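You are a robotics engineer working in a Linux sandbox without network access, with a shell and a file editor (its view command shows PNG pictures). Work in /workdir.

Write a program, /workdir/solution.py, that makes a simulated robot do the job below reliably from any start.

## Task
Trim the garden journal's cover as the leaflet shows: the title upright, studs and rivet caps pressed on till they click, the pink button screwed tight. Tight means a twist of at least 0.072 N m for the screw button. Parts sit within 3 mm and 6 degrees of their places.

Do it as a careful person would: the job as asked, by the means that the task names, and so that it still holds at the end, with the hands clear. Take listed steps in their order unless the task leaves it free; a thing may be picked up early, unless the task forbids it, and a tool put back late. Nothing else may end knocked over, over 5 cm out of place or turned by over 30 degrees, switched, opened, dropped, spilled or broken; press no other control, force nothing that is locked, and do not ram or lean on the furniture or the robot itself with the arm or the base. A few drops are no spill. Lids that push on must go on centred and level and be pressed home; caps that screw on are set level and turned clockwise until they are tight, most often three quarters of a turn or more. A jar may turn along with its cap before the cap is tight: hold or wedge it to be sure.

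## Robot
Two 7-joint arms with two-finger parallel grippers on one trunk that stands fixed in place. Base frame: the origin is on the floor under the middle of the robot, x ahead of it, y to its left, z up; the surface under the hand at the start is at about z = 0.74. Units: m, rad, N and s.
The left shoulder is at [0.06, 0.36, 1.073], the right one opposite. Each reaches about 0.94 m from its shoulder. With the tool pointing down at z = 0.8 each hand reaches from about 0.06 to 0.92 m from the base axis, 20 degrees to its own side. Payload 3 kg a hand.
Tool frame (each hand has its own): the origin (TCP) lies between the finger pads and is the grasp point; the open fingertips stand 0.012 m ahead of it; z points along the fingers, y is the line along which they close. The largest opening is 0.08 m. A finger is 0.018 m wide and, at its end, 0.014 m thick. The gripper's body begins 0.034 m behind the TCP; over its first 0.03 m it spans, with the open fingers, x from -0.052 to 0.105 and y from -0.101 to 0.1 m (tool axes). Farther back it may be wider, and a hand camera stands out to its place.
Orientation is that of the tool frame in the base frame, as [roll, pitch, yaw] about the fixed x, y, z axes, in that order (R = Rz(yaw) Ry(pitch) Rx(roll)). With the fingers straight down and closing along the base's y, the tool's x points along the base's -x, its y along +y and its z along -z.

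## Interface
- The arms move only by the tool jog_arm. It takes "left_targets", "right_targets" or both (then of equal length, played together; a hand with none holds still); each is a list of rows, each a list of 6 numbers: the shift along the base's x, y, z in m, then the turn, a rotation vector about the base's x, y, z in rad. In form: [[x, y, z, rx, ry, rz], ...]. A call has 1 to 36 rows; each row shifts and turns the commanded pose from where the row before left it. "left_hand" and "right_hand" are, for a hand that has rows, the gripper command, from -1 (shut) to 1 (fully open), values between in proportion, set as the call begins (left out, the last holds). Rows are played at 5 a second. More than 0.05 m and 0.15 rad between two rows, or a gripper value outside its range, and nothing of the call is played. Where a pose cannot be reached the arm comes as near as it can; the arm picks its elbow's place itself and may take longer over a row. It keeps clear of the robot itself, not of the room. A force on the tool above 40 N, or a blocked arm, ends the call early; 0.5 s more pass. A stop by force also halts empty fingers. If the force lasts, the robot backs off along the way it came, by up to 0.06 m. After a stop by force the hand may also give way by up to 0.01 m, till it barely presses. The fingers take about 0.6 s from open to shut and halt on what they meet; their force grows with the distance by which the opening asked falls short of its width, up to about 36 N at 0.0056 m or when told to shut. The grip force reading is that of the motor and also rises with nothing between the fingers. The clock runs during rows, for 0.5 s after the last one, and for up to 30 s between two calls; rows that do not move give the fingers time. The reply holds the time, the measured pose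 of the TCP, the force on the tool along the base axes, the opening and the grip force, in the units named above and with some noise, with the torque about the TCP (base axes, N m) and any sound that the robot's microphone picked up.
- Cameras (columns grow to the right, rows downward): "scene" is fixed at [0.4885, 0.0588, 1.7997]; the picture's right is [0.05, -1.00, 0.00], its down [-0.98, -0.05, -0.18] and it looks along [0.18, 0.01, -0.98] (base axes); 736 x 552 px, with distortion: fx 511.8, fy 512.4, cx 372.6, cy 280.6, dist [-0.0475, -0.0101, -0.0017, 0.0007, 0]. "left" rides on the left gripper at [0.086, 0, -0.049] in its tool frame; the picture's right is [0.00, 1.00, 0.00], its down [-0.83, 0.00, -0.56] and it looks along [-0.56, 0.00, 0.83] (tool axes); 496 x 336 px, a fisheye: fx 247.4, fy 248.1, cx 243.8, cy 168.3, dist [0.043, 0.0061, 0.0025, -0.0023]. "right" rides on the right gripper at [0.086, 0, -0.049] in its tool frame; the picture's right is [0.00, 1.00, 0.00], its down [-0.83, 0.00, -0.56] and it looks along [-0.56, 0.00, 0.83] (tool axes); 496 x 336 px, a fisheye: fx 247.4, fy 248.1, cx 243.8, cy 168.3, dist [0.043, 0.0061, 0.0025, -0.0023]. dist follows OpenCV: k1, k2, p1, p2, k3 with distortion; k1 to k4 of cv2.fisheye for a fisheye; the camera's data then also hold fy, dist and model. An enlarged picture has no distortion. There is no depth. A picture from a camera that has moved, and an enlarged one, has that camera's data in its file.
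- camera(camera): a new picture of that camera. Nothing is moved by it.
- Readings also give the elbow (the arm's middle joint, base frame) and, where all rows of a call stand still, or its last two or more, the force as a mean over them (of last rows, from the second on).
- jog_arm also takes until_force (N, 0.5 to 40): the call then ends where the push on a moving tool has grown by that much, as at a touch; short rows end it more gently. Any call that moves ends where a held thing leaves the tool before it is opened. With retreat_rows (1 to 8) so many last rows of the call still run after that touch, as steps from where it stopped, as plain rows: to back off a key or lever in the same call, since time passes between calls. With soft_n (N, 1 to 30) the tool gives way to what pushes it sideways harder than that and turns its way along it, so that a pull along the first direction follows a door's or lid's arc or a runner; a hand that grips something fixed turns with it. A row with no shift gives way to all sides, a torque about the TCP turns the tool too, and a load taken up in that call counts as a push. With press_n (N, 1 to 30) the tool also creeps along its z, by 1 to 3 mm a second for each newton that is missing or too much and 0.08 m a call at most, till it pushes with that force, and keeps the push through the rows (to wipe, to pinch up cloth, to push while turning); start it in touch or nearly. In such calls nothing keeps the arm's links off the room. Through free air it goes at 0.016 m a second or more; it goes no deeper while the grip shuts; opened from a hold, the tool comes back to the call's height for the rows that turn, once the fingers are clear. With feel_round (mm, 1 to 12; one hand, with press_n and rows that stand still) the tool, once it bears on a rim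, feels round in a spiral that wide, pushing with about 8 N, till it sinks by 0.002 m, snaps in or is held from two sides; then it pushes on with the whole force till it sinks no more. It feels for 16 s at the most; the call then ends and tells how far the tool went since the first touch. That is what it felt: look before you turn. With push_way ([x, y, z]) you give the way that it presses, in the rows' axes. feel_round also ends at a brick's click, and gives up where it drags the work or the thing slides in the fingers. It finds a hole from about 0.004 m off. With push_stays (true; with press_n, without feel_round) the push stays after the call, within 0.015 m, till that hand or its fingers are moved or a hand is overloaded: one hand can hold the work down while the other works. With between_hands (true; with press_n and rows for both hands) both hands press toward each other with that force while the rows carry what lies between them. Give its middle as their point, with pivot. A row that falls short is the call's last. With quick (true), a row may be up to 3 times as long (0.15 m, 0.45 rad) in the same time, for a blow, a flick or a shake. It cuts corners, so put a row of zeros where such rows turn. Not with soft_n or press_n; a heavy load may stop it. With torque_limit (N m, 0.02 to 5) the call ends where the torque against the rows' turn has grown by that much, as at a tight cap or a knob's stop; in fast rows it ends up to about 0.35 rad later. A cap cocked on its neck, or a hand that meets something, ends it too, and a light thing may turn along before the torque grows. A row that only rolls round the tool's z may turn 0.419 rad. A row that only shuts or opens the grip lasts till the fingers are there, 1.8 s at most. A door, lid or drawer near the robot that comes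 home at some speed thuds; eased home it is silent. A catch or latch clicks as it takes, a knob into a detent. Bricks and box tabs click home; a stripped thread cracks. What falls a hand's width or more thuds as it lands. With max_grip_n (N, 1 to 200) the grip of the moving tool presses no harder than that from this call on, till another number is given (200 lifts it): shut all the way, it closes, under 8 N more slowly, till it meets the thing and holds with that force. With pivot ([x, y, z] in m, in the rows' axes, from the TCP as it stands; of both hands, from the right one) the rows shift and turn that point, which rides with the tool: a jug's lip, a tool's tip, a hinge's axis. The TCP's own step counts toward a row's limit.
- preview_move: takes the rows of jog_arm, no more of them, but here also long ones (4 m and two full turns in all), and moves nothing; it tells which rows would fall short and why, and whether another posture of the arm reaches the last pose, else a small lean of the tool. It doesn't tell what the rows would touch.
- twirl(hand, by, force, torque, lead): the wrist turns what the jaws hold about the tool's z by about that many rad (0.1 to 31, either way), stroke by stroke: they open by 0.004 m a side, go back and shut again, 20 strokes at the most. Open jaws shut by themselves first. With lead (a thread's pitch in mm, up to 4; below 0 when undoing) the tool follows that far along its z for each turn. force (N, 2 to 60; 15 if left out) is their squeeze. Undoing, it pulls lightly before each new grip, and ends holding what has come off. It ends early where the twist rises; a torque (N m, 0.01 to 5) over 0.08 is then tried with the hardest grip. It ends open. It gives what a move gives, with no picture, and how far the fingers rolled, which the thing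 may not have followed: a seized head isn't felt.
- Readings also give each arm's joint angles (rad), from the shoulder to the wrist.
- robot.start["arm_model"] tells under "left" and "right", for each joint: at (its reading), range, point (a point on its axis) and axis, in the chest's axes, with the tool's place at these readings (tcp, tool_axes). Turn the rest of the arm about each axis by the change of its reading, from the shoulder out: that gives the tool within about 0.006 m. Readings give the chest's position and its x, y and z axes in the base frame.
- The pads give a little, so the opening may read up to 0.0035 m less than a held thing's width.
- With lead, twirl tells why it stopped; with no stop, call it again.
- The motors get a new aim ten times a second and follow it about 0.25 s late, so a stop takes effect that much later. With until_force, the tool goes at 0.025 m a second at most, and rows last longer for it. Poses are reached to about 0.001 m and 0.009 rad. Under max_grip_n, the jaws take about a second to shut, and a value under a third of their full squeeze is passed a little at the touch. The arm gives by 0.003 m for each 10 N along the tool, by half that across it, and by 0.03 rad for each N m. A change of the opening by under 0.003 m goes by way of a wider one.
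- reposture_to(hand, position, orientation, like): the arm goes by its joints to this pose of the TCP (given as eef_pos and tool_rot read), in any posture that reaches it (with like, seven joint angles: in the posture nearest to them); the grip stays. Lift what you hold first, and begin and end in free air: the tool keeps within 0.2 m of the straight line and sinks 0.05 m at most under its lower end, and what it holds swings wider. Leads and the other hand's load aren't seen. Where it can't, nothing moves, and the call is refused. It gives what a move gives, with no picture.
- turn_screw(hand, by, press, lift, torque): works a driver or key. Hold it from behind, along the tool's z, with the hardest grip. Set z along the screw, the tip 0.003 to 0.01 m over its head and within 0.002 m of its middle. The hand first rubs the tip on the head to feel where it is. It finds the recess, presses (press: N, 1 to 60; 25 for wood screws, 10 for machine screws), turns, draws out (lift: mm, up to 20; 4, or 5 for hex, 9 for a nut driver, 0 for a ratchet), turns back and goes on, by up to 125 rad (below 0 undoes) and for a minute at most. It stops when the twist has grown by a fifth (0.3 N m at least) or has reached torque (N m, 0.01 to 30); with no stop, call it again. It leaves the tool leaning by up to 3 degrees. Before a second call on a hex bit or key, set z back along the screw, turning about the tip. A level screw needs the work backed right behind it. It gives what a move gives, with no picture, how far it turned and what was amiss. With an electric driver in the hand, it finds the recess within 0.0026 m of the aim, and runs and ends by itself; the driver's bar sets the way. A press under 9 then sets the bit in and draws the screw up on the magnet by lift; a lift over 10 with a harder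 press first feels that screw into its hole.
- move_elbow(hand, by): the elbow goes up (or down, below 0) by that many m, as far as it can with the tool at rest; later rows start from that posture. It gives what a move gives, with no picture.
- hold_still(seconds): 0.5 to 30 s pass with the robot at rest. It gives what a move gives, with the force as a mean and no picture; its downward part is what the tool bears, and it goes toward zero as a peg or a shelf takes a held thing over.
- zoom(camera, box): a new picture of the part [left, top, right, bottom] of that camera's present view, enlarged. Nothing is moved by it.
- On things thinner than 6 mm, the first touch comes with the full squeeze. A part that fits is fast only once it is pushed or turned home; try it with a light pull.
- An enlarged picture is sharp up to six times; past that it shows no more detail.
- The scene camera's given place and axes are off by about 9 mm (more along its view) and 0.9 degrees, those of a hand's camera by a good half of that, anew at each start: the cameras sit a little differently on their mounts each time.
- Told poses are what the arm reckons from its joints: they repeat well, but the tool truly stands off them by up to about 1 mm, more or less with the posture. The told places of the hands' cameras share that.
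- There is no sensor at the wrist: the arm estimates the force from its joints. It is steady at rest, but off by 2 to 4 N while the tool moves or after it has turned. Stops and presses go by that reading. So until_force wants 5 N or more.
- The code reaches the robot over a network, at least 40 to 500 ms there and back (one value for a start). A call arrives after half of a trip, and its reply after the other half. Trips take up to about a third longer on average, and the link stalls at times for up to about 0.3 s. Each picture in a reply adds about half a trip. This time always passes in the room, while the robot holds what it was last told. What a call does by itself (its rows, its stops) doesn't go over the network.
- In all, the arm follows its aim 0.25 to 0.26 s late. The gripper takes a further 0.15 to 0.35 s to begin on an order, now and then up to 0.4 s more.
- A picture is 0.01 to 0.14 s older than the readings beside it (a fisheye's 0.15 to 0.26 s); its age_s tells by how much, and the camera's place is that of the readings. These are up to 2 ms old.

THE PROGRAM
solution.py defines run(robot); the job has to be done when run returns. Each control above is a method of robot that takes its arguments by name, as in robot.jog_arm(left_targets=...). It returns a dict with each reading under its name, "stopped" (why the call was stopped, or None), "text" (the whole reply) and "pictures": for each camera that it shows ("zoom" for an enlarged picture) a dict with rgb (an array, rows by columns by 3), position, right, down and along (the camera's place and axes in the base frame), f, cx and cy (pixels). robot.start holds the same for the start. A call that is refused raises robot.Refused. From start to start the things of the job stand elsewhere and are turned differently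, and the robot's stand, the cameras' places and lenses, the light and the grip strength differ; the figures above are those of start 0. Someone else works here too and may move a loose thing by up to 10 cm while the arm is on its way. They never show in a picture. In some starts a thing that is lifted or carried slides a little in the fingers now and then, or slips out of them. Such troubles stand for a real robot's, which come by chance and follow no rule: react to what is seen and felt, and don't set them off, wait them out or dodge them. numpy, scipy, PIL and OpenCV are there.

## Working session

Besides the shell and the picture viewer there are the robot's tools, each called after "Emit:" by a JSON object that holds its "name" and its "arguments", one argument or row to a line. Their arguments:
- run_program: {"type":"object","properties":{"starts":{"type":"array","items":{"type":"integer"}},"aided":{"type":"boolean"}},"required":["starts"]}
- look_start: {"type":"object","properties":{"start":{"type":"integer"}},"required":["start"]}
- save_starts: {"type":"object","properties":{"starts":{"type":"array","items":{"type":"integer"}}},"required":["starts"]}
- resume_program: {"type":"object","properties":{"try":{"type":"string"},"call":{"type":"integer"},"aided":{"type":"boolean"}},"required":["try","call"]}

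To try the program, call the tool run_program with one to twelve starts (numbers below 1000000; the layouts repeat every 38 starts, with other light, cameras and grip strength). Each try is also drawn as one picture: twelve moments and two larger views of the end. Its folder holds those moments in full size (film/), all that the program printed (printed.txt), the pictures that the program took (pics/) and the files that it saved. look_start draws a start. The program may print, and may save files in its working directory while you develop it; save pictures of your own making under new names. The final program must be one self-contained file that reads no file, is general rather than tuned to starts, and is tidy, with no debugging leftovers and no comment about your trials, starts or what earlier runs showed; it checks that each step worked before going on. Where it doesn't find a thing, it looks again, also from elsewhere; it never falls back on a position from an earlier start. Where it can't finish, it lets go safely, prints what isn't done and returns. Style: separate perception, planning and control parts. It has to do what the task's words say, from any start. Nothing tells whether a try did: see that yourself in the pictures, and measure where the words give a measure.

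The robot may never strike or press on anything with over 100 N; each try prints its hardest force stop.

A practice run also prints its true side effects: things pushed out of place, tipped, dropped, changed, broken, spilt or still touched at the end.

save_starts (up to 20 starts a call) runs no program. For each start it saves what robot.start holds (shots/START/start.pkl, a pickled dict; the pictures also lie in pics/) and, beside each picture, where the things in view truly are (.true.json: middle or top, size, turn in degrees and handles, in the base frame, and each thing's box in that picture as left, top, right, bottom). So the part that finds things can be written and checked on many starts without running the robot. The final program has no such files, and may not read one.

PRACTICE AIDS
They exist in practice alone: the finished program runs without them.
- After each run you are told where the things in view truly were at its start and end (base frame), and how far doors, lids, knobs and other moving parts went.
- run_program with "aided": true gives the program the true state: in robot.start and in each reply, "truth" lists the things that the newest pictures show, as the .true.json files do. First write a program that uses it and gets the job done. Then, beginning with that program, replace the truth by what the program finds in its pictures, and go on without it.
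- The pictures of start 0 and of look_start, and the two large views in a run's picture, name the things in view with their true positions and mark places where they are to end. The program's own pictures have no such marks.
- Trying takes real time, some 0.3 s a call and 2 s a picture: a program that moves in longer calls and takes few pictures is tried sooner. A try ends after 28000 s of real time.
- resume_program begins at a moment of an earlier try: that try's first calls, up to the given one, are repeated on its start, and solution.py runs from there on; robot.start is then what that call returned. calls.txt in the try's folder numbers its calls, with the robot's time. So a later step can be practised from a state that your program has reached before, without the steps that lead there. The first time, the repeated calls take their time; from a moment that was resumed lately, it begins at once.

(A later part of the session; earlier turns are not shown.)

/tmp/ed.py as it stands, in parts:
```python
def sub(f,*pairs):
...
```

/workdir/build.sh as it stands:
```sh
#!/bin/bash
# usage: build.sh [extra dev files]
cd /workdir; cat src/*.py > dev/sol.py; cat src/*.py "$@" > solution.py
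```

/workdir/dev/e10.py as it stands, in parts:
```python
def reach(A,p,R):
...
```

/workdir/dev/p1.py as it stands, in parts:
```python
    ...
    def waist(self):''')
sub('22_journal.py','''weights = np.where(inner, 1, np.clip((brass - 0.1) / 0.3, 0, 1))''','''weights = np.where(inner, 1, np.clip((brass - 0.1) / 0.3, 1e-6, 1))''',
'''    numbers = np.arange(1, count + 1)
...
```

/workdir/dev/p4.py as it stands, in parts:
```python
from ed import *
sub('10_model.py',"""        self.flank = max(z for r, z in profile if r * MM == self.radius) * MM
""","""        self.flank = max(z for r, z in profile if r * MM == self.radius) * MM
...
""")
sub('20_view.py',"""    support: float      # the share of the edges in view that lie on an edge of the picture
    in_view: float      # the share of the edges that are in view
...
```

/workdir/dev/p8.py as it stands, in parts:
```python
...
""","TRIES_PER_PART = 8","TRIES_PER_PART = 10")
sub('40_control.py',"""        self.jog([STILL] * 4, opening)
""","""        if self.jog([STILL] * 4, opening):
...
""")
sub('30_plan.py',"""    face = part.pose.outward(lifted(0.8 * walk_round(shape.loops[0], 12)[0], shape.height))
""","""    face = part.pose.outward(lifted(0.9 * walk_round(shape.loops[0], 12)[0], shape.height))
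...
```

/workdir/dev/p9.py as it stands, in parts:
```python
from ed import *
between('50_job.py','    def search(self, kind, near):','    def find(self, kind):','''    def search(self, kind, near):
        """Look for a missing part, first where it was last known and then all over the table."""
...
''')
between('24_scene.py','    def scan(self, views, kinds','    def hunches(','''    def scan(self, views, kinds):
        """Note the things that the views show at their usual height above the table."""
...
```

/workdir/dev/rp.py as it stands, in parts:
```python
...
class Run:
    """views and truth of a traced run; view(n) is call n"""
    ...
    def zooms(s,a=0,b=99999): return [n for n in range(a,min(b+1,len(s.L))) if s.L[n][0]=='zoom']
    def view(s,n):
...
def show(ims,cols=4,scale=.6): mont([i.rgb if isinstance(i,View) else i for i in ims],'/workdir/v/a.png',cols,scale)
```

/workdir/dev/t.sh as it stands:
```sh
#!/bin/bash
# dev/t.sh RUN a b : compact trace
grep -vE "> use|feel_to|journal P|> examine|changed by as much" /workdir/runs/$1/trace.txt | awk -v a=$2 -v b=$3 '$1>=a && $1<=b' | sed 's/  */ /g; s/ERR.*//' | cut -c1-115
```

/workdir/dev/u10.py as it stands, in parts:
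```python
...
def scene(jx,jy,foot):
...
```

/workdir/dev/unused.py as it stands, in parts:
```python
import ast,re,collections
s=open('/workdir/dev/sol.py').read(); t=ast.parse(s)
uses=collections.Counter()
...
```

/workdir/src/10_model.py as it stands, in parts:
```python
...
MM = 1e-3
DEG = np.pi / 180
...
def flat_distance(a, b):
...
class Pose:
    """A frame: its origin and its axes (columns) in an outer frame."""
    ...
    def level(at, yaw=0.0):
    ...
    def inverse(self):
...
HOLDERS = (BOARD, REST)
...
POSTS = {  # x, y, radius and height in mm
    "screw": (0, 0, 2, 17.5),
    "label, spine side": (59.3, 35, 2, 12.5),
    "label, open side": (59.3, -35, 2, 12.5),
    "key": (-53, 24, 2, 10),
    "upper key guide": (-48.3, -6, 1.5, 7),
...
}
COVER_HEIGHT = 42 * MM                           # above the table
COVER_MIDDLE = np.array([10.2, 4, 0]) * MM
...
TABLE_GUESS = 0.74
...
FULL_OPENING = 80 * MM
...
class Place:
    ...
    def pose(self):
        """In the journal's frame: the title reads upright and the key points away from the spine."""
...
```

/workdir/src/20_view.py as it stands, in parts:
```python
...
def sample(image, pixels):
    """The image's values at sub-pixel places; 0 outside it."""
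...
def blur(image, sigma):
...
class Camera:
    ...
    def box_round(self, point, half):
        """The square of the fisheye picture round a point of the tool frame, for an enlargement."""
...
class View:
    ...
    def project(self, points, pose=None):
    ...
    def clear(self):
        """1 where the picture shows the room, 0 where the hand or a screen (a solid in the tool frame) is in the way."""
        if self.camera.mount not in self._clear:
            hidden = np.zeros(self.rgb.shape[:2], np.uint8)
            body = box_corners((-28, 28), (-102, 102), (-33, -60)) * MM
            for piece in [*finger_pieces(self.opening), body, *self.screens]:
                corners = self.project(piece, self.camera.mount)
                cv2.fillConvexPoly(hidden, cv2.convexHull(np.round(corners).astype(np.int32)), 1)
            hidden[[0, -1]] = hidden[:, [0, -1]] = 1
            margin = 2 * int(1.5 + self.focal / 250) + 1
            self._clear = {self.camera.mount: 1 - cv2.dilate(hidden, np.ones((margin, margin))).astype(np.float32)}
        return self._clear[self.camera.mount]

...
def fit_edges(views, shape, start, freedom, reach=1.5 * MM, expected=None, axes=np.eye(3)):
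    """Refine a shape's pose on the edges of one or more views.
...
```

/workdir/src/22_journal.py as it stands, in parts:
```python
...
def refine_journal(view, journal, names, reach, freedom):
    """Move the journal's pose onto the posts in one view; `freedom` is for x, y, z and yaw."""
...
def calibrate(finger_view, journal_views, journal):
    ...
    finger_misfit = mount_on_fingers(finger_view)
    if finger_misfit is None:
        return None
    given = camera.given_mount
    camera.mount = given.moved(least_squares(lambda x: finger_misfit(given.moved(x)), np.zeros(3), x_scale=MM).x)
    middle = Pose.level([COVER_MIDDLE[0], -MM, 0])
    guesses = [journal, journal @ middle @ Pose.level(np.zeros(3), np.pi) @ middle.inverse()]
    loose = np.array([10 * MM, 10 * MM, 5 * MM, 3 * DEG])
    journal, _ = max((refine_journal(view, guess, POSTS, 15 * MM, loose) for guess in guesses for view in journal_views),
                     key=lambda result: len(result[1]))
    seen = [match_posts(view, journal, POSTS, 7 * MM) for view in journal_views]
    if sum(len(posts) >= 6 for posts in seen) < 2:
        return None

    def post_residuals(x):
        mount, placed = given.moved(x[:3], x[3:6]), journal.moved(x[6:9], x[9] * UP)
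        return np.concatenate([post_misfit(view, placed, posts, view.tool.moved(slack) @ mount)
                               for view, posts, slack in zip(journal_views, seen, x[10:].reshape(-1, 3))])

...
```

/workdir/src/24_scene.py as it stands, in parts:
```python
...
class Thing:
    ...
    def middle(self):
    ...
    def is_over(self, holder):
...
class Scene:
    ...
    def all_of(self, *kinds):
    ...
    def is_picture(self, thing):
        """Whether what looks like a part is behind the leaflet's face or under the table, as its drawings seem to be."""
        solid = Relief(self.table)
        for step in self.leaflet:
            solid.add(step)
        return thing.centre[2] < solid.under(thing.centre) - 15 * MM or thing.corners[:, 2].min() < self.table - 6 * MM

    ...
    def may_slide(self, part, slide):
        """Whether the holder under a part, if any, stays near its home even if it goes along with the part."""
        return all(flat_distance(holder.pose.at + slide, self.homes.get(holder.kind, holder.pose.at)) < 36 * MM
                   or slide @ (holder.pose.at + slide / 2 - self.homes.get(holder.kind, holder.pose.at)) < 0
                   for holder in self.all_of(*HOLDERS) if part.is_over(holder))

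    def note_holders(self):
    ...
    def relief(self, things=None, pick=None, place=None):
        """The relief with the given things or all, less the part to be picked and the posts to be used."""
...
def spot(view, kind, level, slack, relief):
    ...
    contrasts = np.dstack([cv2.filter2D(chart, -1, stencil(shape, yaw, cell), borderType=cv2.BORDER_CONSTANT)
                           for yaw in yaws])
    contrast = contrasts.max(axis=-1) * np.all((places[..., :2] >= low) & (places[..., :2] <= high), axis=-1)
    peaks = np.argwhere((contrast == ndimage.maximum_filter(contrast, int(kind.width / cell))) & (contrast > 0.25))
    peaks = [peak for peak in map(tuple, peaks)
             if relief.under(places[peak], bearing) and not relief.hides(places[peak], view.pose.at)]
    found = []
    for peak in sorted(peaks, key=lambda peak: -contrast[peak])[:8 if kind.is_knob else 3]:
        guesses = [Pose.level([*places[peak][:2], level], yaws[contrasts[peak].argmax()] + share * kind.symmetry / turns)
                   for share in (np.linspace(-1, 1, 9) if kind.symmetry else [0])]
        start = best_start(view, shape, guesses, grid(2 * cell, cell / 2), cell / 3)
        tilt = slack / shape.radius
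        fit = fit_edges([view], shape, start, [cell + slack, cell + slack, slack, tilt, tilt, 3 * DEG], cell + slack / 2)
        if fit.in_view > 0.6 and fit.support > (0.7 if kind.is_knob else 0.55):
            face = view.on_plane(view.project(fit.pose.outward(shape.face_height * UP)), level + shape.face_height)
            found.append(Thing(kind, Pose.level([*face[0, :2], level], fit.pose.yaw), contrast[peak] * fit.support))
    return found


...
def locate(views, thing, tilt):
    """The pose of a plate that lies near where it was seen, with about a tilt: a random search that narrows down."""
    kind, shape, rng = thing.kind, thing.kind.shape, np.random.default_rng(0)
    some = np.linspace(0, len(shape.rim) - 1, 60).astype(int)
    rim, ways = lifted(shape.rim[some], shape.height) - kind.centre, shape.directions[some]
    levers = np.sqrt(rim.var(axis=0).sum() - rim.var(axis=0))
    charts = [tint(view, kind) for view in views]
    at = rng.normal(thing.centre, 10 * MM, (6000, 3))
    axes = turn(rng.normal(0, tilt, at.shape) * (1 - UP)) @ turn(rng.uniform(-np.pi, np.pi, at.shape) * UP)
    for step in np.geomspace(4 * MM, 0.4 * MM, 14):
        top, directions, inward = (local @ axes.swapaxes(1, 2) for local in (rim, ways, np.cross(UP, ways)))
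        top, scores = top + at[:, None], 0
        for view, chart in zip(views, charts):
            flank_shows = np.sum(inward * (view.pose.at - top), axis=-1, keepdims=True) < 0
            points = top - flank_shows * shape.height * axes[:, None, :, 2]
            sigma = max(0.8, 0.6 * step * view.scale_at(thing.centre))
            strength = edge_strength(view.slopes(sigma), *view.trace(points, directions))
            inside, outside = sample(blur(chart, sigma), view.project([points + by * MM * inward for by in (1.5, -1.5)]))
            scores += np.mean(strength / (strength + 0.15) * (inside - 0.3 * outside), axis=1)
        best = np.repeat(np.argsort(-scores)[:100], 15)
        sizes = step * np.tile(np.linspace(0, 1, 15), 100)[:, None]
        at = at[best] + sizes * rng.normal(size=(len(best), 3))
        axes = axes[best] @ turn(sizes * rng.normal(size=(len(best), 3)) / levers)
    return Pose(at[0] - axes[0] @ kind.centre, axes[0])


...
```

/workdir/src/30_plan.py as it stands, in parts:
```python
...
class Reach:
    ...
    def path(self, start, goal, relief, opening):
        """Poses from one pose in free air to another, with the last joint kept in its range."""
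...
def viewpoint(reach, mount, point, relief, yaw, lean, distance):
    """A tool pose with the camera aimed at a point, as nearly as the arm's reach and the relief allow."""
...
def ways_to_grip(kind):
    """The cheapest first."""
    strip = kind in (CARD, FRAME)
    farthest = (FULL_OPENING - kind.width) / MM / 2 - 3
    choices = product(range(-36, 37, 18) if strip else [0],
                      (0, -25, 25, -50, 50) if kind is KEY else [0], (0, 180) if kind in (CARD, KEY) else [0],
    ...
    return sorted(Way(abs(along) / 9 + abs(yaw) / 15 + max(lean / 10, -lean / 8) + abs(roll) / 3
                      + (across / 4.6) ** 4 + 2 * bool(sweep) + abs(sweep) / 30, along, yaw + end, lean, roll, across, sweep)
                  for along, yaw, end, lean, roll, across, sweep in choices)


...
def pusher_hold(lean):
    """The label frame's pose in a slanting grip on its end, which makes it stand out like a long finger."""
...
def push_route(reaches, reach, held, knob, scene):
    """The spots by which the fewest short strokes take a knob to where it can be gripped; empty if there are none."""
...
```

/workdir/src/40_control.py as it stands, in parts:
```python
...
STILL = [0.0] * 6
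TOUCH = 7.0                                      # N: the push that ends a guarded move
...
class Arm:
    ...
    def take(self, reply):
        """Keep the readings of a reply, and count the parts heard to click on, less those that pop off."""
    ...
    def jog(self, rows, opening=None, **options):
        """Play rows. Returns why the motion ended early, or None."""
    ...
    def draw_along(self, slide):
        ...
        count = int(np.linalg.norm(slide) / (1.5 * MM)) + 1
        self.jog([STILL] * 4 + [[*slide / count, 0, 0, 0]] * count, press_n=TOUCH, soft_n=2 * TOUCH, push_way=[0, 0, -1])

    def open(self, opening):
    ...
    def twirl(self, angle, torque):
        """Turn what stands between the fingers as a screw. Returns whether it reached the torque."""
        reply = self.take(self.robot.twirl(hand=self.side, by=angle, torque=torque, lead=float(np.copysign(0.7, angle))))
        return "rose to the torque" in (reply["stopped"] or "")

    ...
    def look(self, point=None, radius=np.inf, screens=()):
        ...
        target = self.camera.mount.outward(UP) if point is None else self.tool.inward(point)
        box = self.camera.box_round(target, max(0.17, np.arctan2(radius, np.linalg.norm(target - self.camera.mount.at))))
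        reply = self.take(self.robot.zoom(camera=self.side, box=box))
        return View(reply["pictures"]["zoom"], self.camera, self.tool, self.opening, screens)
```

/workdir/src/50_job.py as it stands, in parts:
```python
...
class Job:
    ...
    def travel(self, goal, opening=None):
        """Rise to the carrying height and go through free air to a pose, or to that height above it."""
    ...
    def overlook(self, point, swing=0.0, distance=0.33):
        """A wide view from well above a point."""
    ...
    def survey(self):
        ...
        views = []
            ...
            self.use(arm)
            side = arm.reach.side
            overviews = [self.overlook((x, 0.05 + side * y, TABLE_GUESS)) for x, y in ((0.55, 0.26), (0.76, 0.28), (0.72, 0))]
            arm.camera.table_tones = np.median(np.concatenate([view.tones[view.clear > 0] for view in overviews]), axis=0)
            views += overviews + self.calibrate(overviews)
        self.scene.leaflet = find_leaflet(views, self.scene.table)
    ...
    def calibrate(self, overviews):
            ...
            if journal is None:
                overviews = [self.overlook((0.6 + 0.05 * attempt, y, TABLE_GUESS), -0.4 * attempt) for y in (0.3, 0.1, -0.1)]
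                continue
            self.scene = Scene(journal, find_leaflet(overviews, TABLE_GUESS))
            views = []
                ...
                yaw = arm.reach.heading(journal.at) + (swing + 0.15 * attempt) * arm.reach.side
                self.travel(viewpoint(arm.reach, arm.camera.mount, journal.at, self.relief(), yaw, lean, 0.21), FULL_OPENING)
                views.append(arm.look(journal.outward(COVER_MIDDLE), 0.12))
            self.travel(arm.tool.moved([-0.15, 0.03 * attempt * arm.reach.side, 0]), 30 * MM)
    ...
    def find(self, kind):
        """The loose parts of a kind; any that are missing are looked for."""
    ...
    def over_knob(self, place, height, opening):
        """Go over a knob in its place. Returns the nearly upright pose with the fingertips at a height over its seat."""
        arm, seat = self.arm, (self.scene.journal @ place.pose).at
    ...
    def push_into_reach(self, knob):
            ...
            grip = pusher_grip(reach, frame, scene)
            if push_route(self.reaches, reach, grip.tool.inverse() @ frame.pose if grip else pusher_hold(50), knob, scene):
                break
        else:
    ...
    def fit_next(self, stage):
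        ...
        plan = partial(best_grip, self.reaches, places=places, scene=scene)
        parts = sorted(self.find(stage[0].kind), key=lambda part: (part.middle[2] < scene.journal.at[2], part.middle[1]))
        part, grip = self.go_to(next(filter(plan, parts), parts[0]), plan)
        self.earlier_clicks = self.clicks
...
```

```bash
cd /workdir/dev; cat > /tmp/e.py <<'EOF'
import sys; sys.path.insert(0,'/workdir/dev')
from ed import *
sub('20_view.py','"""1 where the picture shows the room, 0 where the hand or a screen (a solid in the tool frame) is in the way."""',
'"""1 where the picture shows the room, 0 where the hand or a screen (a solid in the tool frame) hides it."""')
sub('22_journal.py','''    journal, _ = max((refine_journal(view, guess, POSTS, 15 * MM, loose) for guess in guesses for view in journal_views),
                     key=lambda result: len(result[1]))
''','''    results = [refine_journal(view, guess, POSTS, 15 * MM, loose) for guess in guesses for view in journal_views]
    journal, _ = max(results, key=lambda result: len(result[1]))
''')
sub('24_scene.py','''"""Whether what looks like a part is behind the leaflet's face or under the table, as its drawings seem to be."""''',
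'''"""Whether a seeming part is behind the leaflet's face or under the table, as its drawings seem to be."""''',
'''        guesses = [Pose.level([*places[peak][:2], level], yaws[contrasts[peak].argmax()] + share * kind.symmetry / turns)
''','''        yaw = yaws[contrasts[peak].argmax()]
        guesses = [Pose.level([*places[peak][:2], level], yaw + share * kind.symmetry / turns)
''',
'''        fit = fit_edges([view], shape, start, [cell + slack, cell + slack, slack, tilt, tilt, 3 * DEG], cell + slack / 2)
''','''        freedom = [cell + slack, cell + slack, slack, tilt, tilt, 3 * DEG]
        fit = fit_edges([view], shape, start, freedom, cell + slack / 2)
''',
'''            inside, outside = sample(blur(chart, sigma), view.project([points + by * MM * inward for by in (1.5, -1.5)]))
''','''            either_side = view.project([points + by * MM * inward for by in (1.5, -1.5)])
            inside, outside = sample(blur(chart, sigma), either_side)
''',
'''        return all(flat_distance(holder.pose.at + slide, self.homes.get(holder.kind, holder.pose.at)) < 36 * MM
                   or slide @ (holder.pose.at + slide / 2 - self.homes.get(holder.kind, holder.pose.at)) < 0
                   for holder in self.all_of(*HOLDERS) if part.is_over(holder))
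''','''        offsets = [holder.pose.at - self.homes.get(holder.kind, holder.pose.at)
                   for holder in self.all_of(*HOLDERS) if part.is_over(holder)]
        return all(np.linalg.norm(offset + slide) < max(36 * MM, np.linalg.norm(offset)) for offset in offsets)
''')
sub('30_plan.py','''                      + (across / 4.6) ** 4 + 2 * bool(sweep) + abs(sweep) / 30, along, yaw + end, lean, roll, across, sweep)
''','''                      + (across / 4.6) ** 4 + 2 * bool(sweep) + abs(sweep) / 30,
                      along, yaw + end, lean, roll, across, sweep)
''')
sub('40_control.py','''        self.jog([STILL] * 4 + [[*slide / count, 0, 0, 0]] * count, press_n=TOUCH, soft_n=2 * TOUCH, push_way=[0, 0, -1])
''','''        rows = [STILL] * 4 + [[*slide / count, 0, 0, 0]] * count
        self.jog(rows, press_n=TOUCH, soft_n=2 * TOUCH, push_way=[0, 0, -1])
''',
'''        reply = self.take(self.robot.twirl(hand=self.side, by=angle, torque=torque, lead=float(np.copysign(0.7, angle))))
''','''        lead = float(np.copysign(THREAD_PITCH / MM, angle))
        reply = self.take(self.robot.twirl(hand=self.side, by=angle, torque=torque, lead=lead))
''',
'''        box = self.camera.box_round(target, max(0.17, np.arctan2(radius, np.linalg.norm(target - self.camera.mount.at))))
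''','''        half_angle = np.arctan2(radius, np.linalg.norm(target - self.camera.mount.at))
        box = self.camera.box_round(target, max(0.17, half_angle))
''')
sub('10_model.py','''COVER_HEIGHT = 42''','''THREAD_PITCH = 0.7 * MM                          # of the screw post
COVER_HEIGHT = 42''')
sub('50_job.py','''            overviews = [self.overlook((x, 0.05 + side * y, TABLE_GUESS)) for x, y in ((0.55, 0.26), (0.76, 0.28), (0.72, 0))]
            arm.camera.table_tones = np.median(np.concatenate([view.tones[view.clear > 0] for view in overviews]), axis=0)
''','''            overviews = [self.overlook((x, 0.05 + arm.reach.side * y, TABLE_GUESS))
                         for x, y in ((0.55, 0.26), (0.76, 0.28), (0.72, 0))]
            tones = np.concatenate([view.tones[view.clear > 0] for view in overviews])
            arm.camera.table_tones = np.median(tones, axis=0)
''','''            side = arm.reach.side
''','',
'''                overviews = [self.overlook((0.6 + 0.05 * attempt, y, TABLE_GUESS), -0.4 * attempt) for y in (0.3, 0.1, -0.1)]
''','''                overviews = [self.overlook((0.6 + 0.05 * attempt, y, TABLE_GUESS), -0.4 * attempt)
                             for y in (0.3, 0.1, -0.1)]
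''',
'''                self.travel(viewpoint(arm.reach, arm.camera.mount, journal.at, self.relief(), yaw, lean, 0.21), FULL_OPENING)
''','''                tool = viewpoint(arm.reach, arm.camera.mount, journal.at, self.relief(), yaw, lean, 0.21)
                self.travel(tool, FULL_OPENING)
''',
'''"""Go over a knob in its place. Returns the nearly upright pose with the fingertips at a height over its seat."""''',
'''"""Go over a knob in its place. Returns a nearly upright pose with the fingertips `height` over its seat."""''',
'''            if push_route(self.reaches, reach, grip.tool.inverse() @ frame.pose if grip else pusher_hold(50), knob, scene):
''','''            held = grip.tool.inverse() @ frame.pose if grip else pusher_hold(50)
            if push_route(self.reaches, reach, held, knob, scene):
''',
'''        parts = sorted(self.find(stage[0].kind), key=lambda part: (part.middle[2] < scene.journal.at[2], part.middle[1]))
''','''        parts = sorted(self.find(stage[0].kind),         # first any that lie on the cover
                       key=lambda part: (part.middle[2] < scene.journal.at[2], part.middle[1]))
''')
EOF
python3 /tmp/e.py; cd /workdir; ./build.sh dev/trace.py dev/drop.py; awk 'length>120{print FILENAME":"FNR": "$0}' src/*.py; python3 dev/unused.py; cat dev/many.py
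```

```text
MAXSB=30
```

Emit:
{"name": "run_program", "arguments": {
  "starts": [0,46,41,44],
  "aided": true
}}

```text
start 0: the program ran to its end; ended at 1649 s after 634 calls; force stops 0; side effects: none; picture: runs/031_start0/film.png
truly, at the start (base frame, m): title card middle [0.811, 0.305, 0.758], turned -91.0 degrees; label frame middle [0.746, 0.307, 0.759], turned -91.0 degrees; lace rosette middle [0.675, 0.343, 0.759], turned -91.0 degrees; copper bezel middle [0.673, 0.26, 0.76], turned -91.0 degrees; key charm middle [0.789, -0.154, 0.759], turned -104.0 degrees; corner stud middle [0.855, -0.237, 0.746], turned -89.0 degrees; corner stud middle [0.57, -0.045, 0.746], turned -159.0 degrees; corner stud middle [0.59, 0.145, 0.746], turned -32.0 degrees; corner stud middle [0.774, -0.347, 0.746], turned 62.0 degrees; rivet cap middle [0.639, -0.264, 0.745], turned 177.0 degrees; rivet cap middle [0.688, -0.268, 0.745], turned 158.0 degrees; rivet cap middle [0.874, 0.162, 0.745], turned 74.0 degrees; screw button middle [0.71, -0.16, 0.748], turned 102.0 degrees; peg board middle [0.739, 0.307, 0.751], turned -91.0 degrees; garden journal middle [0.74, 0.05, 0.774], turned -90.0 degrees
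truly, at the end (base frame, m): title card middle [0.789, 0.045, 0.783], turned -90.0 degrees; label frame middle [0.789, 0.045, 0.787], turned -90.0 degrees; lace rosette middle [0.73, 0.045, 0.784], turned -60.0 degrees; copper bezel middle [0.73, 0.046, 0.789], turned -64.0 degrees; key charm middle [0.676, 0.044, 0.784], turned -90.0 degrees; corner stud middle [0.656, 0.1, 0.788], turned -48.0 degrees; corner stud middle [0.824, 0.1, 0.788], turned -70.0 degrees; corner stud middle [0.824, -0.008, 0.788], turned -68.0 degrees; corner stud middle [0.656, -0.008, 0.788], turned 92.0 degrees; rivet cap middle [0.677, 0.07, 0.792], turned -155.0 degrees; rivet cap middle [0.789, 0.011, 0.795], turned -176.0 degrees; rivet cap middle [0.789, 0.081, 0.795], turned -177.0 degrees; screw button middle [0.73, 0.046, 0.8], turned 101.0 degrees
Setback: DROPPED title card.
Setback: DROPPED label frame.
Setback: DROPPED key charm.
Setback: the part did not come up with the fingers.
Setback: DROPPED copper bezel.
Setback: DROPPED corner stud.
Setback: DROPPED corner stud.
The cover is trimmed.

start 46: the program ran to its end; ended at 1179 s after 469 calls; force stops 0; side effects: none; picture: runs/031_start46/film.png
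truly, at the start (base frame, m): title card middle [0.789, 0.309, 0.758], turned -76.0 degrees; label frame middle [0.726, 0.293, 0.759], turned -76.0 degrees; lace rosette middle [0.648, 0.31, 0.759], turned -76.0 degrees; copper bezel middle [0.668, 0.229, 0.76], turned -76.0 degrees; key charm middle [0.772, -0.161, 0.759], turned -105.0 degrees; corner stud middle [0.592, -0.126, 0.746], turned 74.0 degrees; corner stud middle [0.455, -0.309, 0.746], turned -106.0 degrees; corner stud middle [0.643, -0.203, 0.746], turned -166.0 degrees; corner stud middle [0.834, -0.163, 0.746], turned 141.0 degrees; rivet cap middle [0.769, -0.246, 0.745], turned -50.0 degrees; rivet cap middle [0.812, -0.238, 0.745], turned -69.0 degrees; rivet cap middle [0.469, -0.239, 0.745], turned 88.0 degrees; screw button middle [0.635, -0.264, 0.748], turned 18.0 degrees; garden journal middle [0.69, 0.0, 0.774], turned -90.0 degrees; peg board middle [0.719, 0.292, 0.751], turned -76.0 degrees; charm rest middle [0.772, -0.16, 0.751], turned -105.0 degrees
truly, at the end (base frame, m): title card middle [0.74, -0.004, 0.783], turned -90.0 degrees; label frame middle [0.74, -0.004, 0.787], turned -90.0 degrees; lace rosette middle [0.681, -0.004, 0.784], turned -60.0 degrees; copper bezel middle [0.681, -0.004, 0.789], turned -96.0 degrees; key charm middle [0.628, -0.006, 0.784], turned -90.0 degrees; corner stud middle [0.775, 0.05, 0.788], turned 64.0 degrees; corner stud middle [0.607, -0.058, 0.788], turned -87.0 degrees; corner stud middle [0.775, -0.058, 0.788], turned -126.0 degrees; corner stud middle [0.607, 0.05, 0.788], turned -160.0 degrees; rivet cap middle [0.74, -0.039, 0.795], turned -32.0 degrees; rivet cap middle [0.628, 0.02, 0.792], turned -40.0 degrees; rivet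 cap middle [0.74, 0.031, 0.795], turned 119.0 degrees; screw button middle [0.681, -0.004, 0.8], turned 32.0 degrees
Setback: DROPPED title card.
Setback: DROPPED rivet cap.
Setback: DROPPED rivet cap.
Setback: DROPPED copper bezel.
Setback: DROPPED screw button.
The cover is trimmed.

start 41: the program ran to its end; ended at 1396 s after 485 calls; force stops 0; side effects: none; picture: runs/031_start41/film.png
truly, at the start (base frame, m): title card middle [0.855, 0.315, 0.758], turned -86.0 degrees; label frame middle [0.79, 0.311, 0.759], turned -86.0 degrees; lace rosette middle [0.716, 0.341, 0.759], turned -86.0 degrees; copper bezel middle [0.721, 0.258, 0.76], turned -86.0 degrees; key charm middle [0.755, -0.185, 0.759], turned -91.0 degrees; corner stud middle [0.507, -0.101, 0.746], turned -120.0 degrees; corner stud middle [0.852, -0.3, 0.746], turned -59.0 degrees; corner stud middle [0.539, 0.053, 0.746], turned 44.0 degrees; corner stud middle [0.773, -0.1, 0.746], turned 78.0 degrees; rivet cap middle [0.869, -0.068, 0.745], turned -56.0 degrees; rivet cap middle [0.686, -0.105, 0.745], turned 19.0 degrees; rivet cap middle [0.814, -0.116, 0.745], turned -165.0 degrees; screw button middle [0.884, 0.044, 0.748], turned -69.0 degrees; charm rest middle [0.755, -0.184, 0.751], turned -91.0 degrees; garden journal middle [0.74, 0.1, 0.774], turned -90.0 degrees; peg board middle [0.783, 0.31, 0.751], turned -86.0 degrees
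truly, at the end (base frame, m): title card middle [0.788, 0.096, 0.783], turned -90.0 degrees; label frame middle [0.877, 0.19, 0.742], turned 134.0 degrees; lace rosette middle [0.726, 0.341, 0.759], turned -85.0 degrees; copper bezel middle [0.733, 0.258, 0.76], turned -85.0 degrees; key charm middle [0.755, -0.185, 0.759], turned -91.0 degrees; corner stud middle [0.507, -0.101, 0.746], turned -120.0 degrees; corner stud middle [0.852, -0.3, 0.746], turned -59.0 degrees; corner stud middle [0.539, 0.053, 0.746], turned 44.0 degrees; corner stud middle [0.773, -0.1, 0.746], turned 78.0 degrees; rivet cap middle [0.783, -0.063, 0.745], turned -125.0 degrees; rivet cap middle [0.686, -0.105, 0.745], turned 19.0 degrees; rivet cap middle [0.814, -0.116, 0.745], turned -165.0 degrees; screw button middle [0.884, 0.044, 0.748], turned -69.0 degrees; garden journal middle [0.74, 0.1, 0.774], turned -90.0 degrees; peg board middle [0.793, 0.312, 0.751], turned -85.0 degrees; leaflet middle [1.022, 0.142, 0.873], turned -89.0 degrees
Setback: DROPPED rivet cap.
Setback: DROPPED rivet cap.
Setback: DROPPED label frame.
Setback: no hand can grip the label frame.
Setback: no hand can grip the label frame.
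Setback: no hand can grip the label frame.
Setback: no hand can grip the label frame.
Setback: no hand can grip the label frame.
Setback: no hand can grip the label frame.
Setback: no hand can grip the label frame.
Setback: no hand can grip the label frame.
Setback: no hand can grip the label frame.
Setback: no hand can grip the label frame.
Setback: no hand can grip the label frame.
Setback: no hand can grip the label frame.
Setback: no hand can grip the label frame.
Setback: no hand can grip the label frame.
Setback: no hand can grip the label frame.
Setback: no hand can grip the label frame.
Setback: no hand can grip the label frame.
Setback: DROPPED title card.
Setback: no hand can get at the label frame.
Setback: no hand can get at the label frame.
Setback: no hand can get at the label frame.
Setback: no hand can get at the label frame.

start 44: the program ran to its end; ended at 2219 s after 800 calls; force stops 0; side effects: none; picture: runs/031_start44/film.png
truly, at the start (base frame, m): title card middle [0.864, 0.434, 0.758], turned -82.0 degrees; label frame middle [0.8, 0.424, 0.759], turned -82.0 degrees; lace rosette middle [0.724, 0.449, 0.759], turned -82.0 degrees; copper bezel middle [0.736, 0.367, 0.76], turned -82.0 degrees; key charm middle [0.691, -0.009, 0.759], turned -61.0 degrees; corner stud middle [0.7, -0.107, 0.746], turned 79.0 degrees; corner stud middle [0.801, 0.031, 0.746], turned 47.0 degrees; corner stud middle [0.504, -0.075, 0.746], turned -29.0 degrees; corner stud middle [0.815, -0.218, 0.746], turned 44.0 degrees; rivet cap middle [0.675, 0.075, 0.745], turned 14.0 degrees; rivet cap middle [0.697, -0.222, 0.745], turned 171.0 degrees; rivet cap middle [0.635, -0.126, 0.745], turned 76.0 degrees; screw button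 middle [0.597, 0.017, 0.748], turned 92.0 degrees; charm rest middle [0.691, -0.008, 0.751], turned -61.0 degrees; garden journal middle [0.74, 0.2, 0.774], turned -90.0 degrees
truly, at the end (base frame, m): title card middle [0.789, 0.196, 0.783], turned -90.0 degrees; label frame middle [0.789, 0.196, 0.787], turned -90.0 degrees; lace rosette middle [0.723, 0.459, 0.759], turned -81.0 degrees; copper bezel middle [0.736, 0.377, 0.76], turned -81.0 degrees; key charm middle [0.757, 0.044, 0.75], turned 178.0 degrees; corner stud middle [0.7, -0.107, 0.746], turned 79.0 degrees; corner stud middle [0.801, 0.031, 0.746], turned 47.0 degrees; corner stud middle [0.504, -0.075, 0.746], turned -29.0 degrees; corner stud middle [0.815, -0.218, 0.746], turned 44.0 degrees; rivet cap middle [0.675, 0.075, 0.745], turned 14.0 degrees; rivet cap middle [0.697, -0.222, 0.745], turned 171.0 degrees; rivet cap middle [0.635, -0.126, 0.745], turned 76.0 degrees; screw button middle [0.597, 0.017, 0.748], turned 92.0 degrees
Setback: DROPPED title card.
Setback: DROPPED key charm.
Setback: the part is not where it was seen.
Setback: no key charm is to be found.
Setback: the part is not where it was seen.
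Setback: no key charm is to be found.
Setback: no key charm is to be found.
Setback: no key charm is to be found.
Setback: the part is not where it was seen.
Setback: the part is not where it was seen.
Setback: no key charm is to be found.
Not done: key charm (key); rivet cap (label, spine side); rivet cap (label, open side); rivet cap (key); lace rosette (screw); copper bezel (screw); screw button (screw); corner stud (head, spine side); corner stud (head, open side); corner stud (foot, spine side); corner stud (foot, open side)
```

```bash
cd /workdir; python3 dev/sm.py 031 | awk '/start44/,/start46/' | head -30; n=$(grep "INJECT key" runs/031_start44/trace.txt | awk '{print $1}'); dev/t.sh 031_start44 $n $((n+70)) | head -60
```

```text
== 031_start44 snaps 0 picks 5 794 2219 cpu 945.88754 | Not done: key charm (key); rivet cap (label, spine side); rivet cap (l
     46 123 INJECT title card [] [787.4 195.8 838.5]
     50 130 LANDED (array([819., 304., 765.]), -88.0, 34)
     50 130 > search [title card]
     86 209 press [left 10] {'feel_round': 3} -> stopped in row 8 (left hand): it sank and bears again, or is held from two 
     98 224 > draw_out [<frame P[802. 424.1 759.2] y-81.6 t50.7 s0.72>]
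    104 244 draw_along [left] -> None @[812.8 472.6 765.3] F[-1.2, -1.5, 8.6] 
    106 247 > search [label frame]
    126 291 > set_down []
    172 381 INJECT key charm [] [677.1 150.7 837.9]
    176 387 LANDED (array([757., 44., 750.]), 178.0, 90)
    176 387 > search [key charm]
    194 440 SETBACK the part is not where it was seen
    197 449 > search [key charm]
    304 798 SETBACK no key charm is to be found
    308 807 > search [key charm]
    338 882 SETBACK the part is not where it was seen
    343 900 untwist [right] -> None @[ 380.7 -529.6 1024.3] F[1.4, 0.5, -1.8] 
    343 900 > search [key charm]
    445 1193 SETBACK no key charm is to be found
    448 1200 > search [key charm]
    542 1484 SETBACK no key charm is to be found
    545 1488 > search [key charm]
    647 1792 SETBACK no key charm is to be found
    650 1798 > search [key charm]
    664 1836 SETBACK the part is not where it was seen
    667 1843 > search [key charm]
    688 1900 SETBACK the part is not where it was seen
    691 1908 > search [key charm]
    793 2212 SETBACK no key charm is to be found
172 381 > line_up [key charm (key) <grip c1.1 P[676.3 219.5 794.8] y90.0 t179.8 o31>]
172 381 INJECT key charm [] [677.1 150.7 837.9]
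173 385 SETBACK DROPPED key charm
176 387 LANDED (array([757., 44., 750.]), 178.0, 90)
176 387 > search [key charm]
185 410 measure -> None 
187 420 measure -> <charm P[803. 198.1 798.7] y-175.9 t63.7 s0.53> 
192 432 measure -> None 
194 440 measure -> None 
194 440 SETBACK the part is not where it was seen
197 449 > search [key charm]
206 474 measure -> None 
211 491 measure -> None 
216 508 measure -> None 
221 519 measure -> None 
223 528 measure -> None 
228 539 measure -> None 
230 549 measure -> None 
```

```bash
cd /workdir; awk '$1>=30 && $1<=130' runs/031_start44/trace.txt | grep -vE "> use|journal P|changed by" | sed 's/  */ /g' | cut -c1-150 | head -60; cd dev; cat > /tmp/a.py <<'EOF'
from rp import *
r=Run('031_start44'); z=r.zooms(90,98)+r.zooms(177,187); print(z)
show([r.view(n) for n in z][:12])
EOF
PYTHONPATH=. python3 /tmp/a.py
```

```text
 34 65 calibrate -> P[730.2 196. 782.4] y-0.1 t0.0 
 34 65 things <board P[791.7 422.1 740.4] y8.3 t0.0 s0.68> <rest P[690.6 -8. 740.4] y119.0 t0.0 s0.55> <card P[863.7 432.8 757.4] y98.2 t0.0 s0.71> <f
 35 100 > examine [<card P[863.7 432.8 757.4] y98.2 t0.0 s0.71> -1.428]
 40 110 measure -> <card P[864.1 433.3 756.5] y-81.7 t0.3 s0.93> ERR [ 0.1 -0.7 -0.1] yaw 0.3 tilt 0/0
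 40 110 > pick [<grip c7.3 P[863.3 433.2 765.7] y98.3 t172.0 o42>]
 44 119 feel_to [left 0.7657 0.005] -> 0.0005642 @[863. 433. 766.3] F[-0.7, 0.0, 0.5] 
 46 123 feel_to [left 0.7804 0.004] -> 0 @[863. 432.9 780.4] F[-0.7, 1.2, 0.8] 
 46 123 > line_up [title card (label, spine side and label, open side) <grip c1.5 P[787.6 196. 799.5] y90.0 t172.3 o38>]
 46 123 INJECT title card [] [787.4 195.8 838.5]
 47 128 SETBACK DROPPED title card
 49 130 feel_to [left 0.8385 0.005] -> 0 @[787.4 195.8 838.5] F[0.1, -0.1, 0.0] 
 50 130 LANDED (array([819., 304., 765.]), -88.0, 34)
 50 130 > search [title card]
 54 143 > examine [<card P[946.5 306.9 753.4] y94.8 t0.0 s0.25> -2.625]
 59 156 measure -> <card P[951.2 299.6 746.9] y-85.1 t173.9 s0.50> ERR [132.3 -4.4 -19.5] yaw 2.9 tilt 174/34
 59 156 > examine [<card P[821.4 289.8 770. ] y0.0 t0.0 s1.00> -0.06586]
 64 167 measure -> <card P[819.4 302.4 761.8] y-85.9 t32.4 s0.82> ERR [ 0.4 -0.8 -2. ] yaw 2.1 tilt 32/34
 64 167 > examine [<card P[819.4 302.4 761.8] y-85.9 t32.4 s0.82> -1.502]
 69 178 measure -> <card P[818.3 303. 763.7] y-87.5 t34.2 s0.96> ERR [-0.7 -0.3 -0.1] yaw 0.5 tilt 34/34
 69 178 > pick [<grip c1.2 P[818.3 306.8 774.2] y92.5 t145.8 o42>]
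 71 186 feel_to [left 0.7742 0.005] -> 0.0006083 @[818.1 307. 774.8] F[-0.2, -0.3, -1.3] 
 72 188 feel_to [left 0.7698] -> 0.0002 @[818.4 307.1 769.6] F[-0.3, 0.7, 0.1] 
 74 192 feel_to [left 0.7837 0.004] -> 1.11e-16 @[818.3 307.2 783.7] F[0.3, -1.4, 0.5] 
 74 192 > line_up [title card (label, spine side and label, open side) <grip c1.1 P[788.8 196.3 795.2] y90.1 t179.8 o38>]
 80 198 measure_in_hand -> P[-0.4 -0.1 6.5] y179.9 t178.5 ERR [0.1 0.4 0. ] yaw 0.3 tilt 2/2
 85 206 feel_to [left 0.796] -> 0.003937 @[789.2 195.9 799.9] F[-0.9, 0.3, 0.1] 
 86 209 ! the left tool went since the first touch: [-0.001, 0.0002, -0.0056]
 86 209 ! stopped in row 8 (left hand): it sank and bears again, or is held from two sides; the commanded pose is now the measured one
 86 209 press [left 10] {'feel_round': 3} -> stopped in row 8 (left hand): it sank and bears again, or is held from two sides; the comm @[788.5 196.3 
 87 209 measure_in_hand -> P[-0.4 -0.1 6.4] y180.0 t178.6 ERR [-0.6 -0.1 -0.1] yaw 0.3 tilt 1/1
 93 217 measure -> <card P[788.7 195.5 781.6] y-90.2 t0.2 s0.90> ERR [-0.3 -0.5 -0. ] yaw -0.2 tilt 0/0
 93 217 > examine [<frame P[798.1 423.1 757.4] y98.4 t0.0 s0.49> -1.425]
 98 224 measure -> <frame P[802. 424.1 759.2] y-81.6 t50.7 s0.72> ERR [-0.6 -0.6 -1.6] yaw 0.4 tilt 51/51
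 98 224 > draw_out [<frame P[802. 424.1 759.2] y-81.6 t50.7 s0.72>]
103 238 feel_to [left 0.7625] -> 0.004224 @[813.1 438.4 766.7] F[0.3, 0.5, 0.2] 
104 244 draw_along [left] -> None @[812.8 472.6 765.3] F[-1.2, -1.5, 8.6] 
106 247 > search [label frame]
108 250 > examine [<frame P[804.6 458.4 753.1] y99.4 t0.0 s0.37> 0.1473]
113 257 measure -> <frame P[801.9 458.5 752. ] y-80.6 t19.8 s0.75> ERR [-0.5 -0.4 -1.3] yaw 0.4 tilt 20/20
113 257 > examine [<frame P[801.9 458.5 752. ] y-80.6 t19.8 s0.75> -1.406]
118 271 measure -> <frame P[801.5 458.3 752.8] y99.4 t20.0 s0.81> ERR [-0.8 -0.6 -0.4] yaw 0.4 tilt 20/20
118 271 > pick [<grip c14.6 P[802.2 458.4 759.8] y99.4 t179.9 o46>]
122 284 feel_to [left 0.7598 0.005] -> 5.593e-05 @[801.9 458.2 759.9] F[0.7, -0.7, 1.6] 
124 288 feel_to [left 0.7549] -> 0.005 @[802.3 458.2 759.9] F[0.2, 0.2, -0.1] 
126 291 feel_to [left 0.7739 0.004] -> 0.0001 @[802.6 458.2 773.8] F[-1.4, -0.8, -1.9] 
126 291 > set_down []
129 301 feel_to [left 0.7529 0.005] -> 2.29e-05 @[479.6 99.9 752.9] F[1.1, 0.5, -0.7] Traceback (most recent call last):
  File "/tmp/a.py", line 1, in <module>
    from rp import *
  File "/workdir/dev/rp.py", line 1, in <module>
    from ld import *
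  File "/workdir/dev/ld.py", line 3, in <module>
    from sol import *
  File "/workdir/dev/sol.py", line 13, in <module>
    import cv2
ModuleNotFoundError: No module named 'cv2'
```

View /workdir/v/a.png

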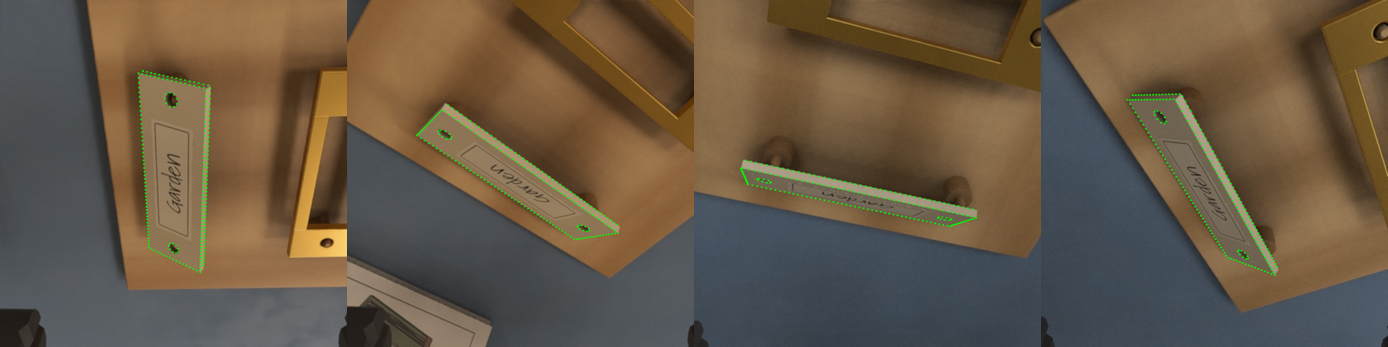

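```bash
cd /workdir/dev; cat > w1.py <<'EOF'
from rp import *
r=Run('031_start44'); z=r.zooms(177,187); print(z)
last=None
for n in range(100):
    for t in r.L[n][2].get('truth') or []:
        if t['name'] in('label frame',):
            s=(t['centre'],t['yaw'],t['tilt'])
            print(n,s if s!=last else '',end=';'); last=s
show([r.view(n) for n in z][:12])
EOF
python3 w1.py
```

```text
[178, 180, 182, 183, 185, 187]
0 ([0.8, 0.424, 0.759], -82.0, 0);1 ;2 ;3 ;4 ;5 ;6 ;7 ;8 ;9 ;10 ;11 ;12 ;13 ;14 ;15 ;16 ;17 ;18 ;19 ;20 ;21 ;22 ;23 ;24 ;25 ;26 ;27 ;28 ;29 ;30 ;31 ;32 ;33 ;34 ;35 ;36 ;37 ;38 ;39 ;40 ;41 ;42 ;43 ;44 ;45 ;46 ;47 ;48 ;49 ;50 ;51 ;52 ;53 ;54 ;55 ;56 ;57 ;58 ;59 ;60 ;61 ;62 ;63 ;64 ;65 ;66 ;67 ;68 ;69 ;70 ;71 ;72 ([0.804, 0.425, 0.762], -82.0, 51);73 ;74 ;75 ;76 ;77 ;78 ;79 ;80 ;81 ;82 ;83 ;84 ;85 ;86 ;87 ;88 ;89 ;90 ;91 ;92 ;93 ;94 ;95 ;96 ;97 ;98 ;99 ;
```

View /workdir/v/a.png

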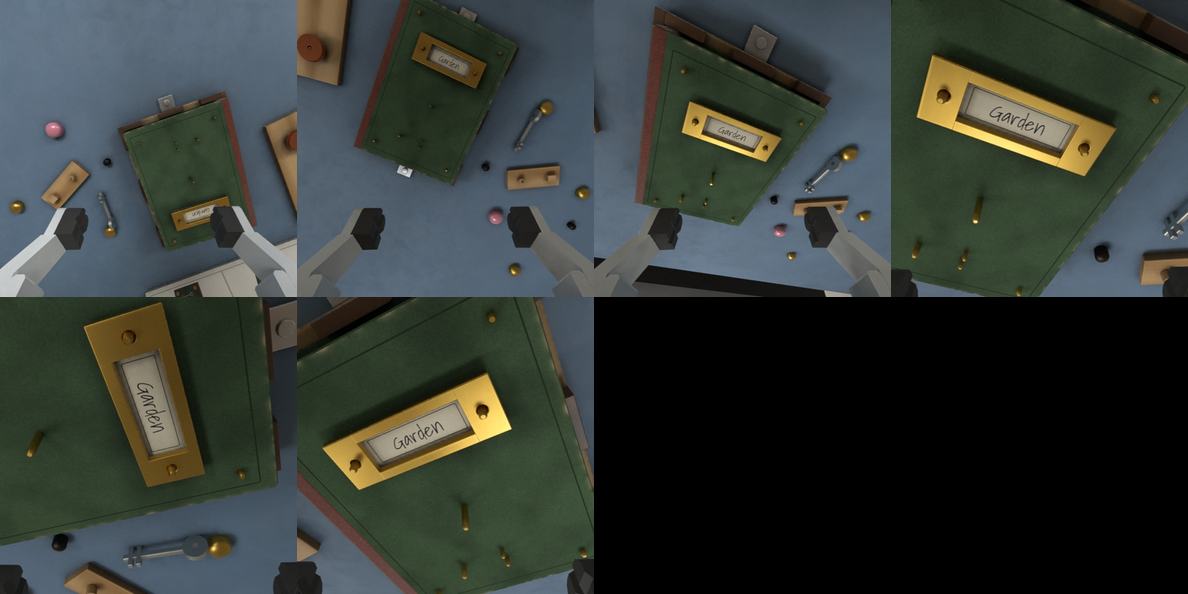

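```bash
cd /workdir
./build.sh dev/trace.py dev/many.py
```

```text
(no output)
```

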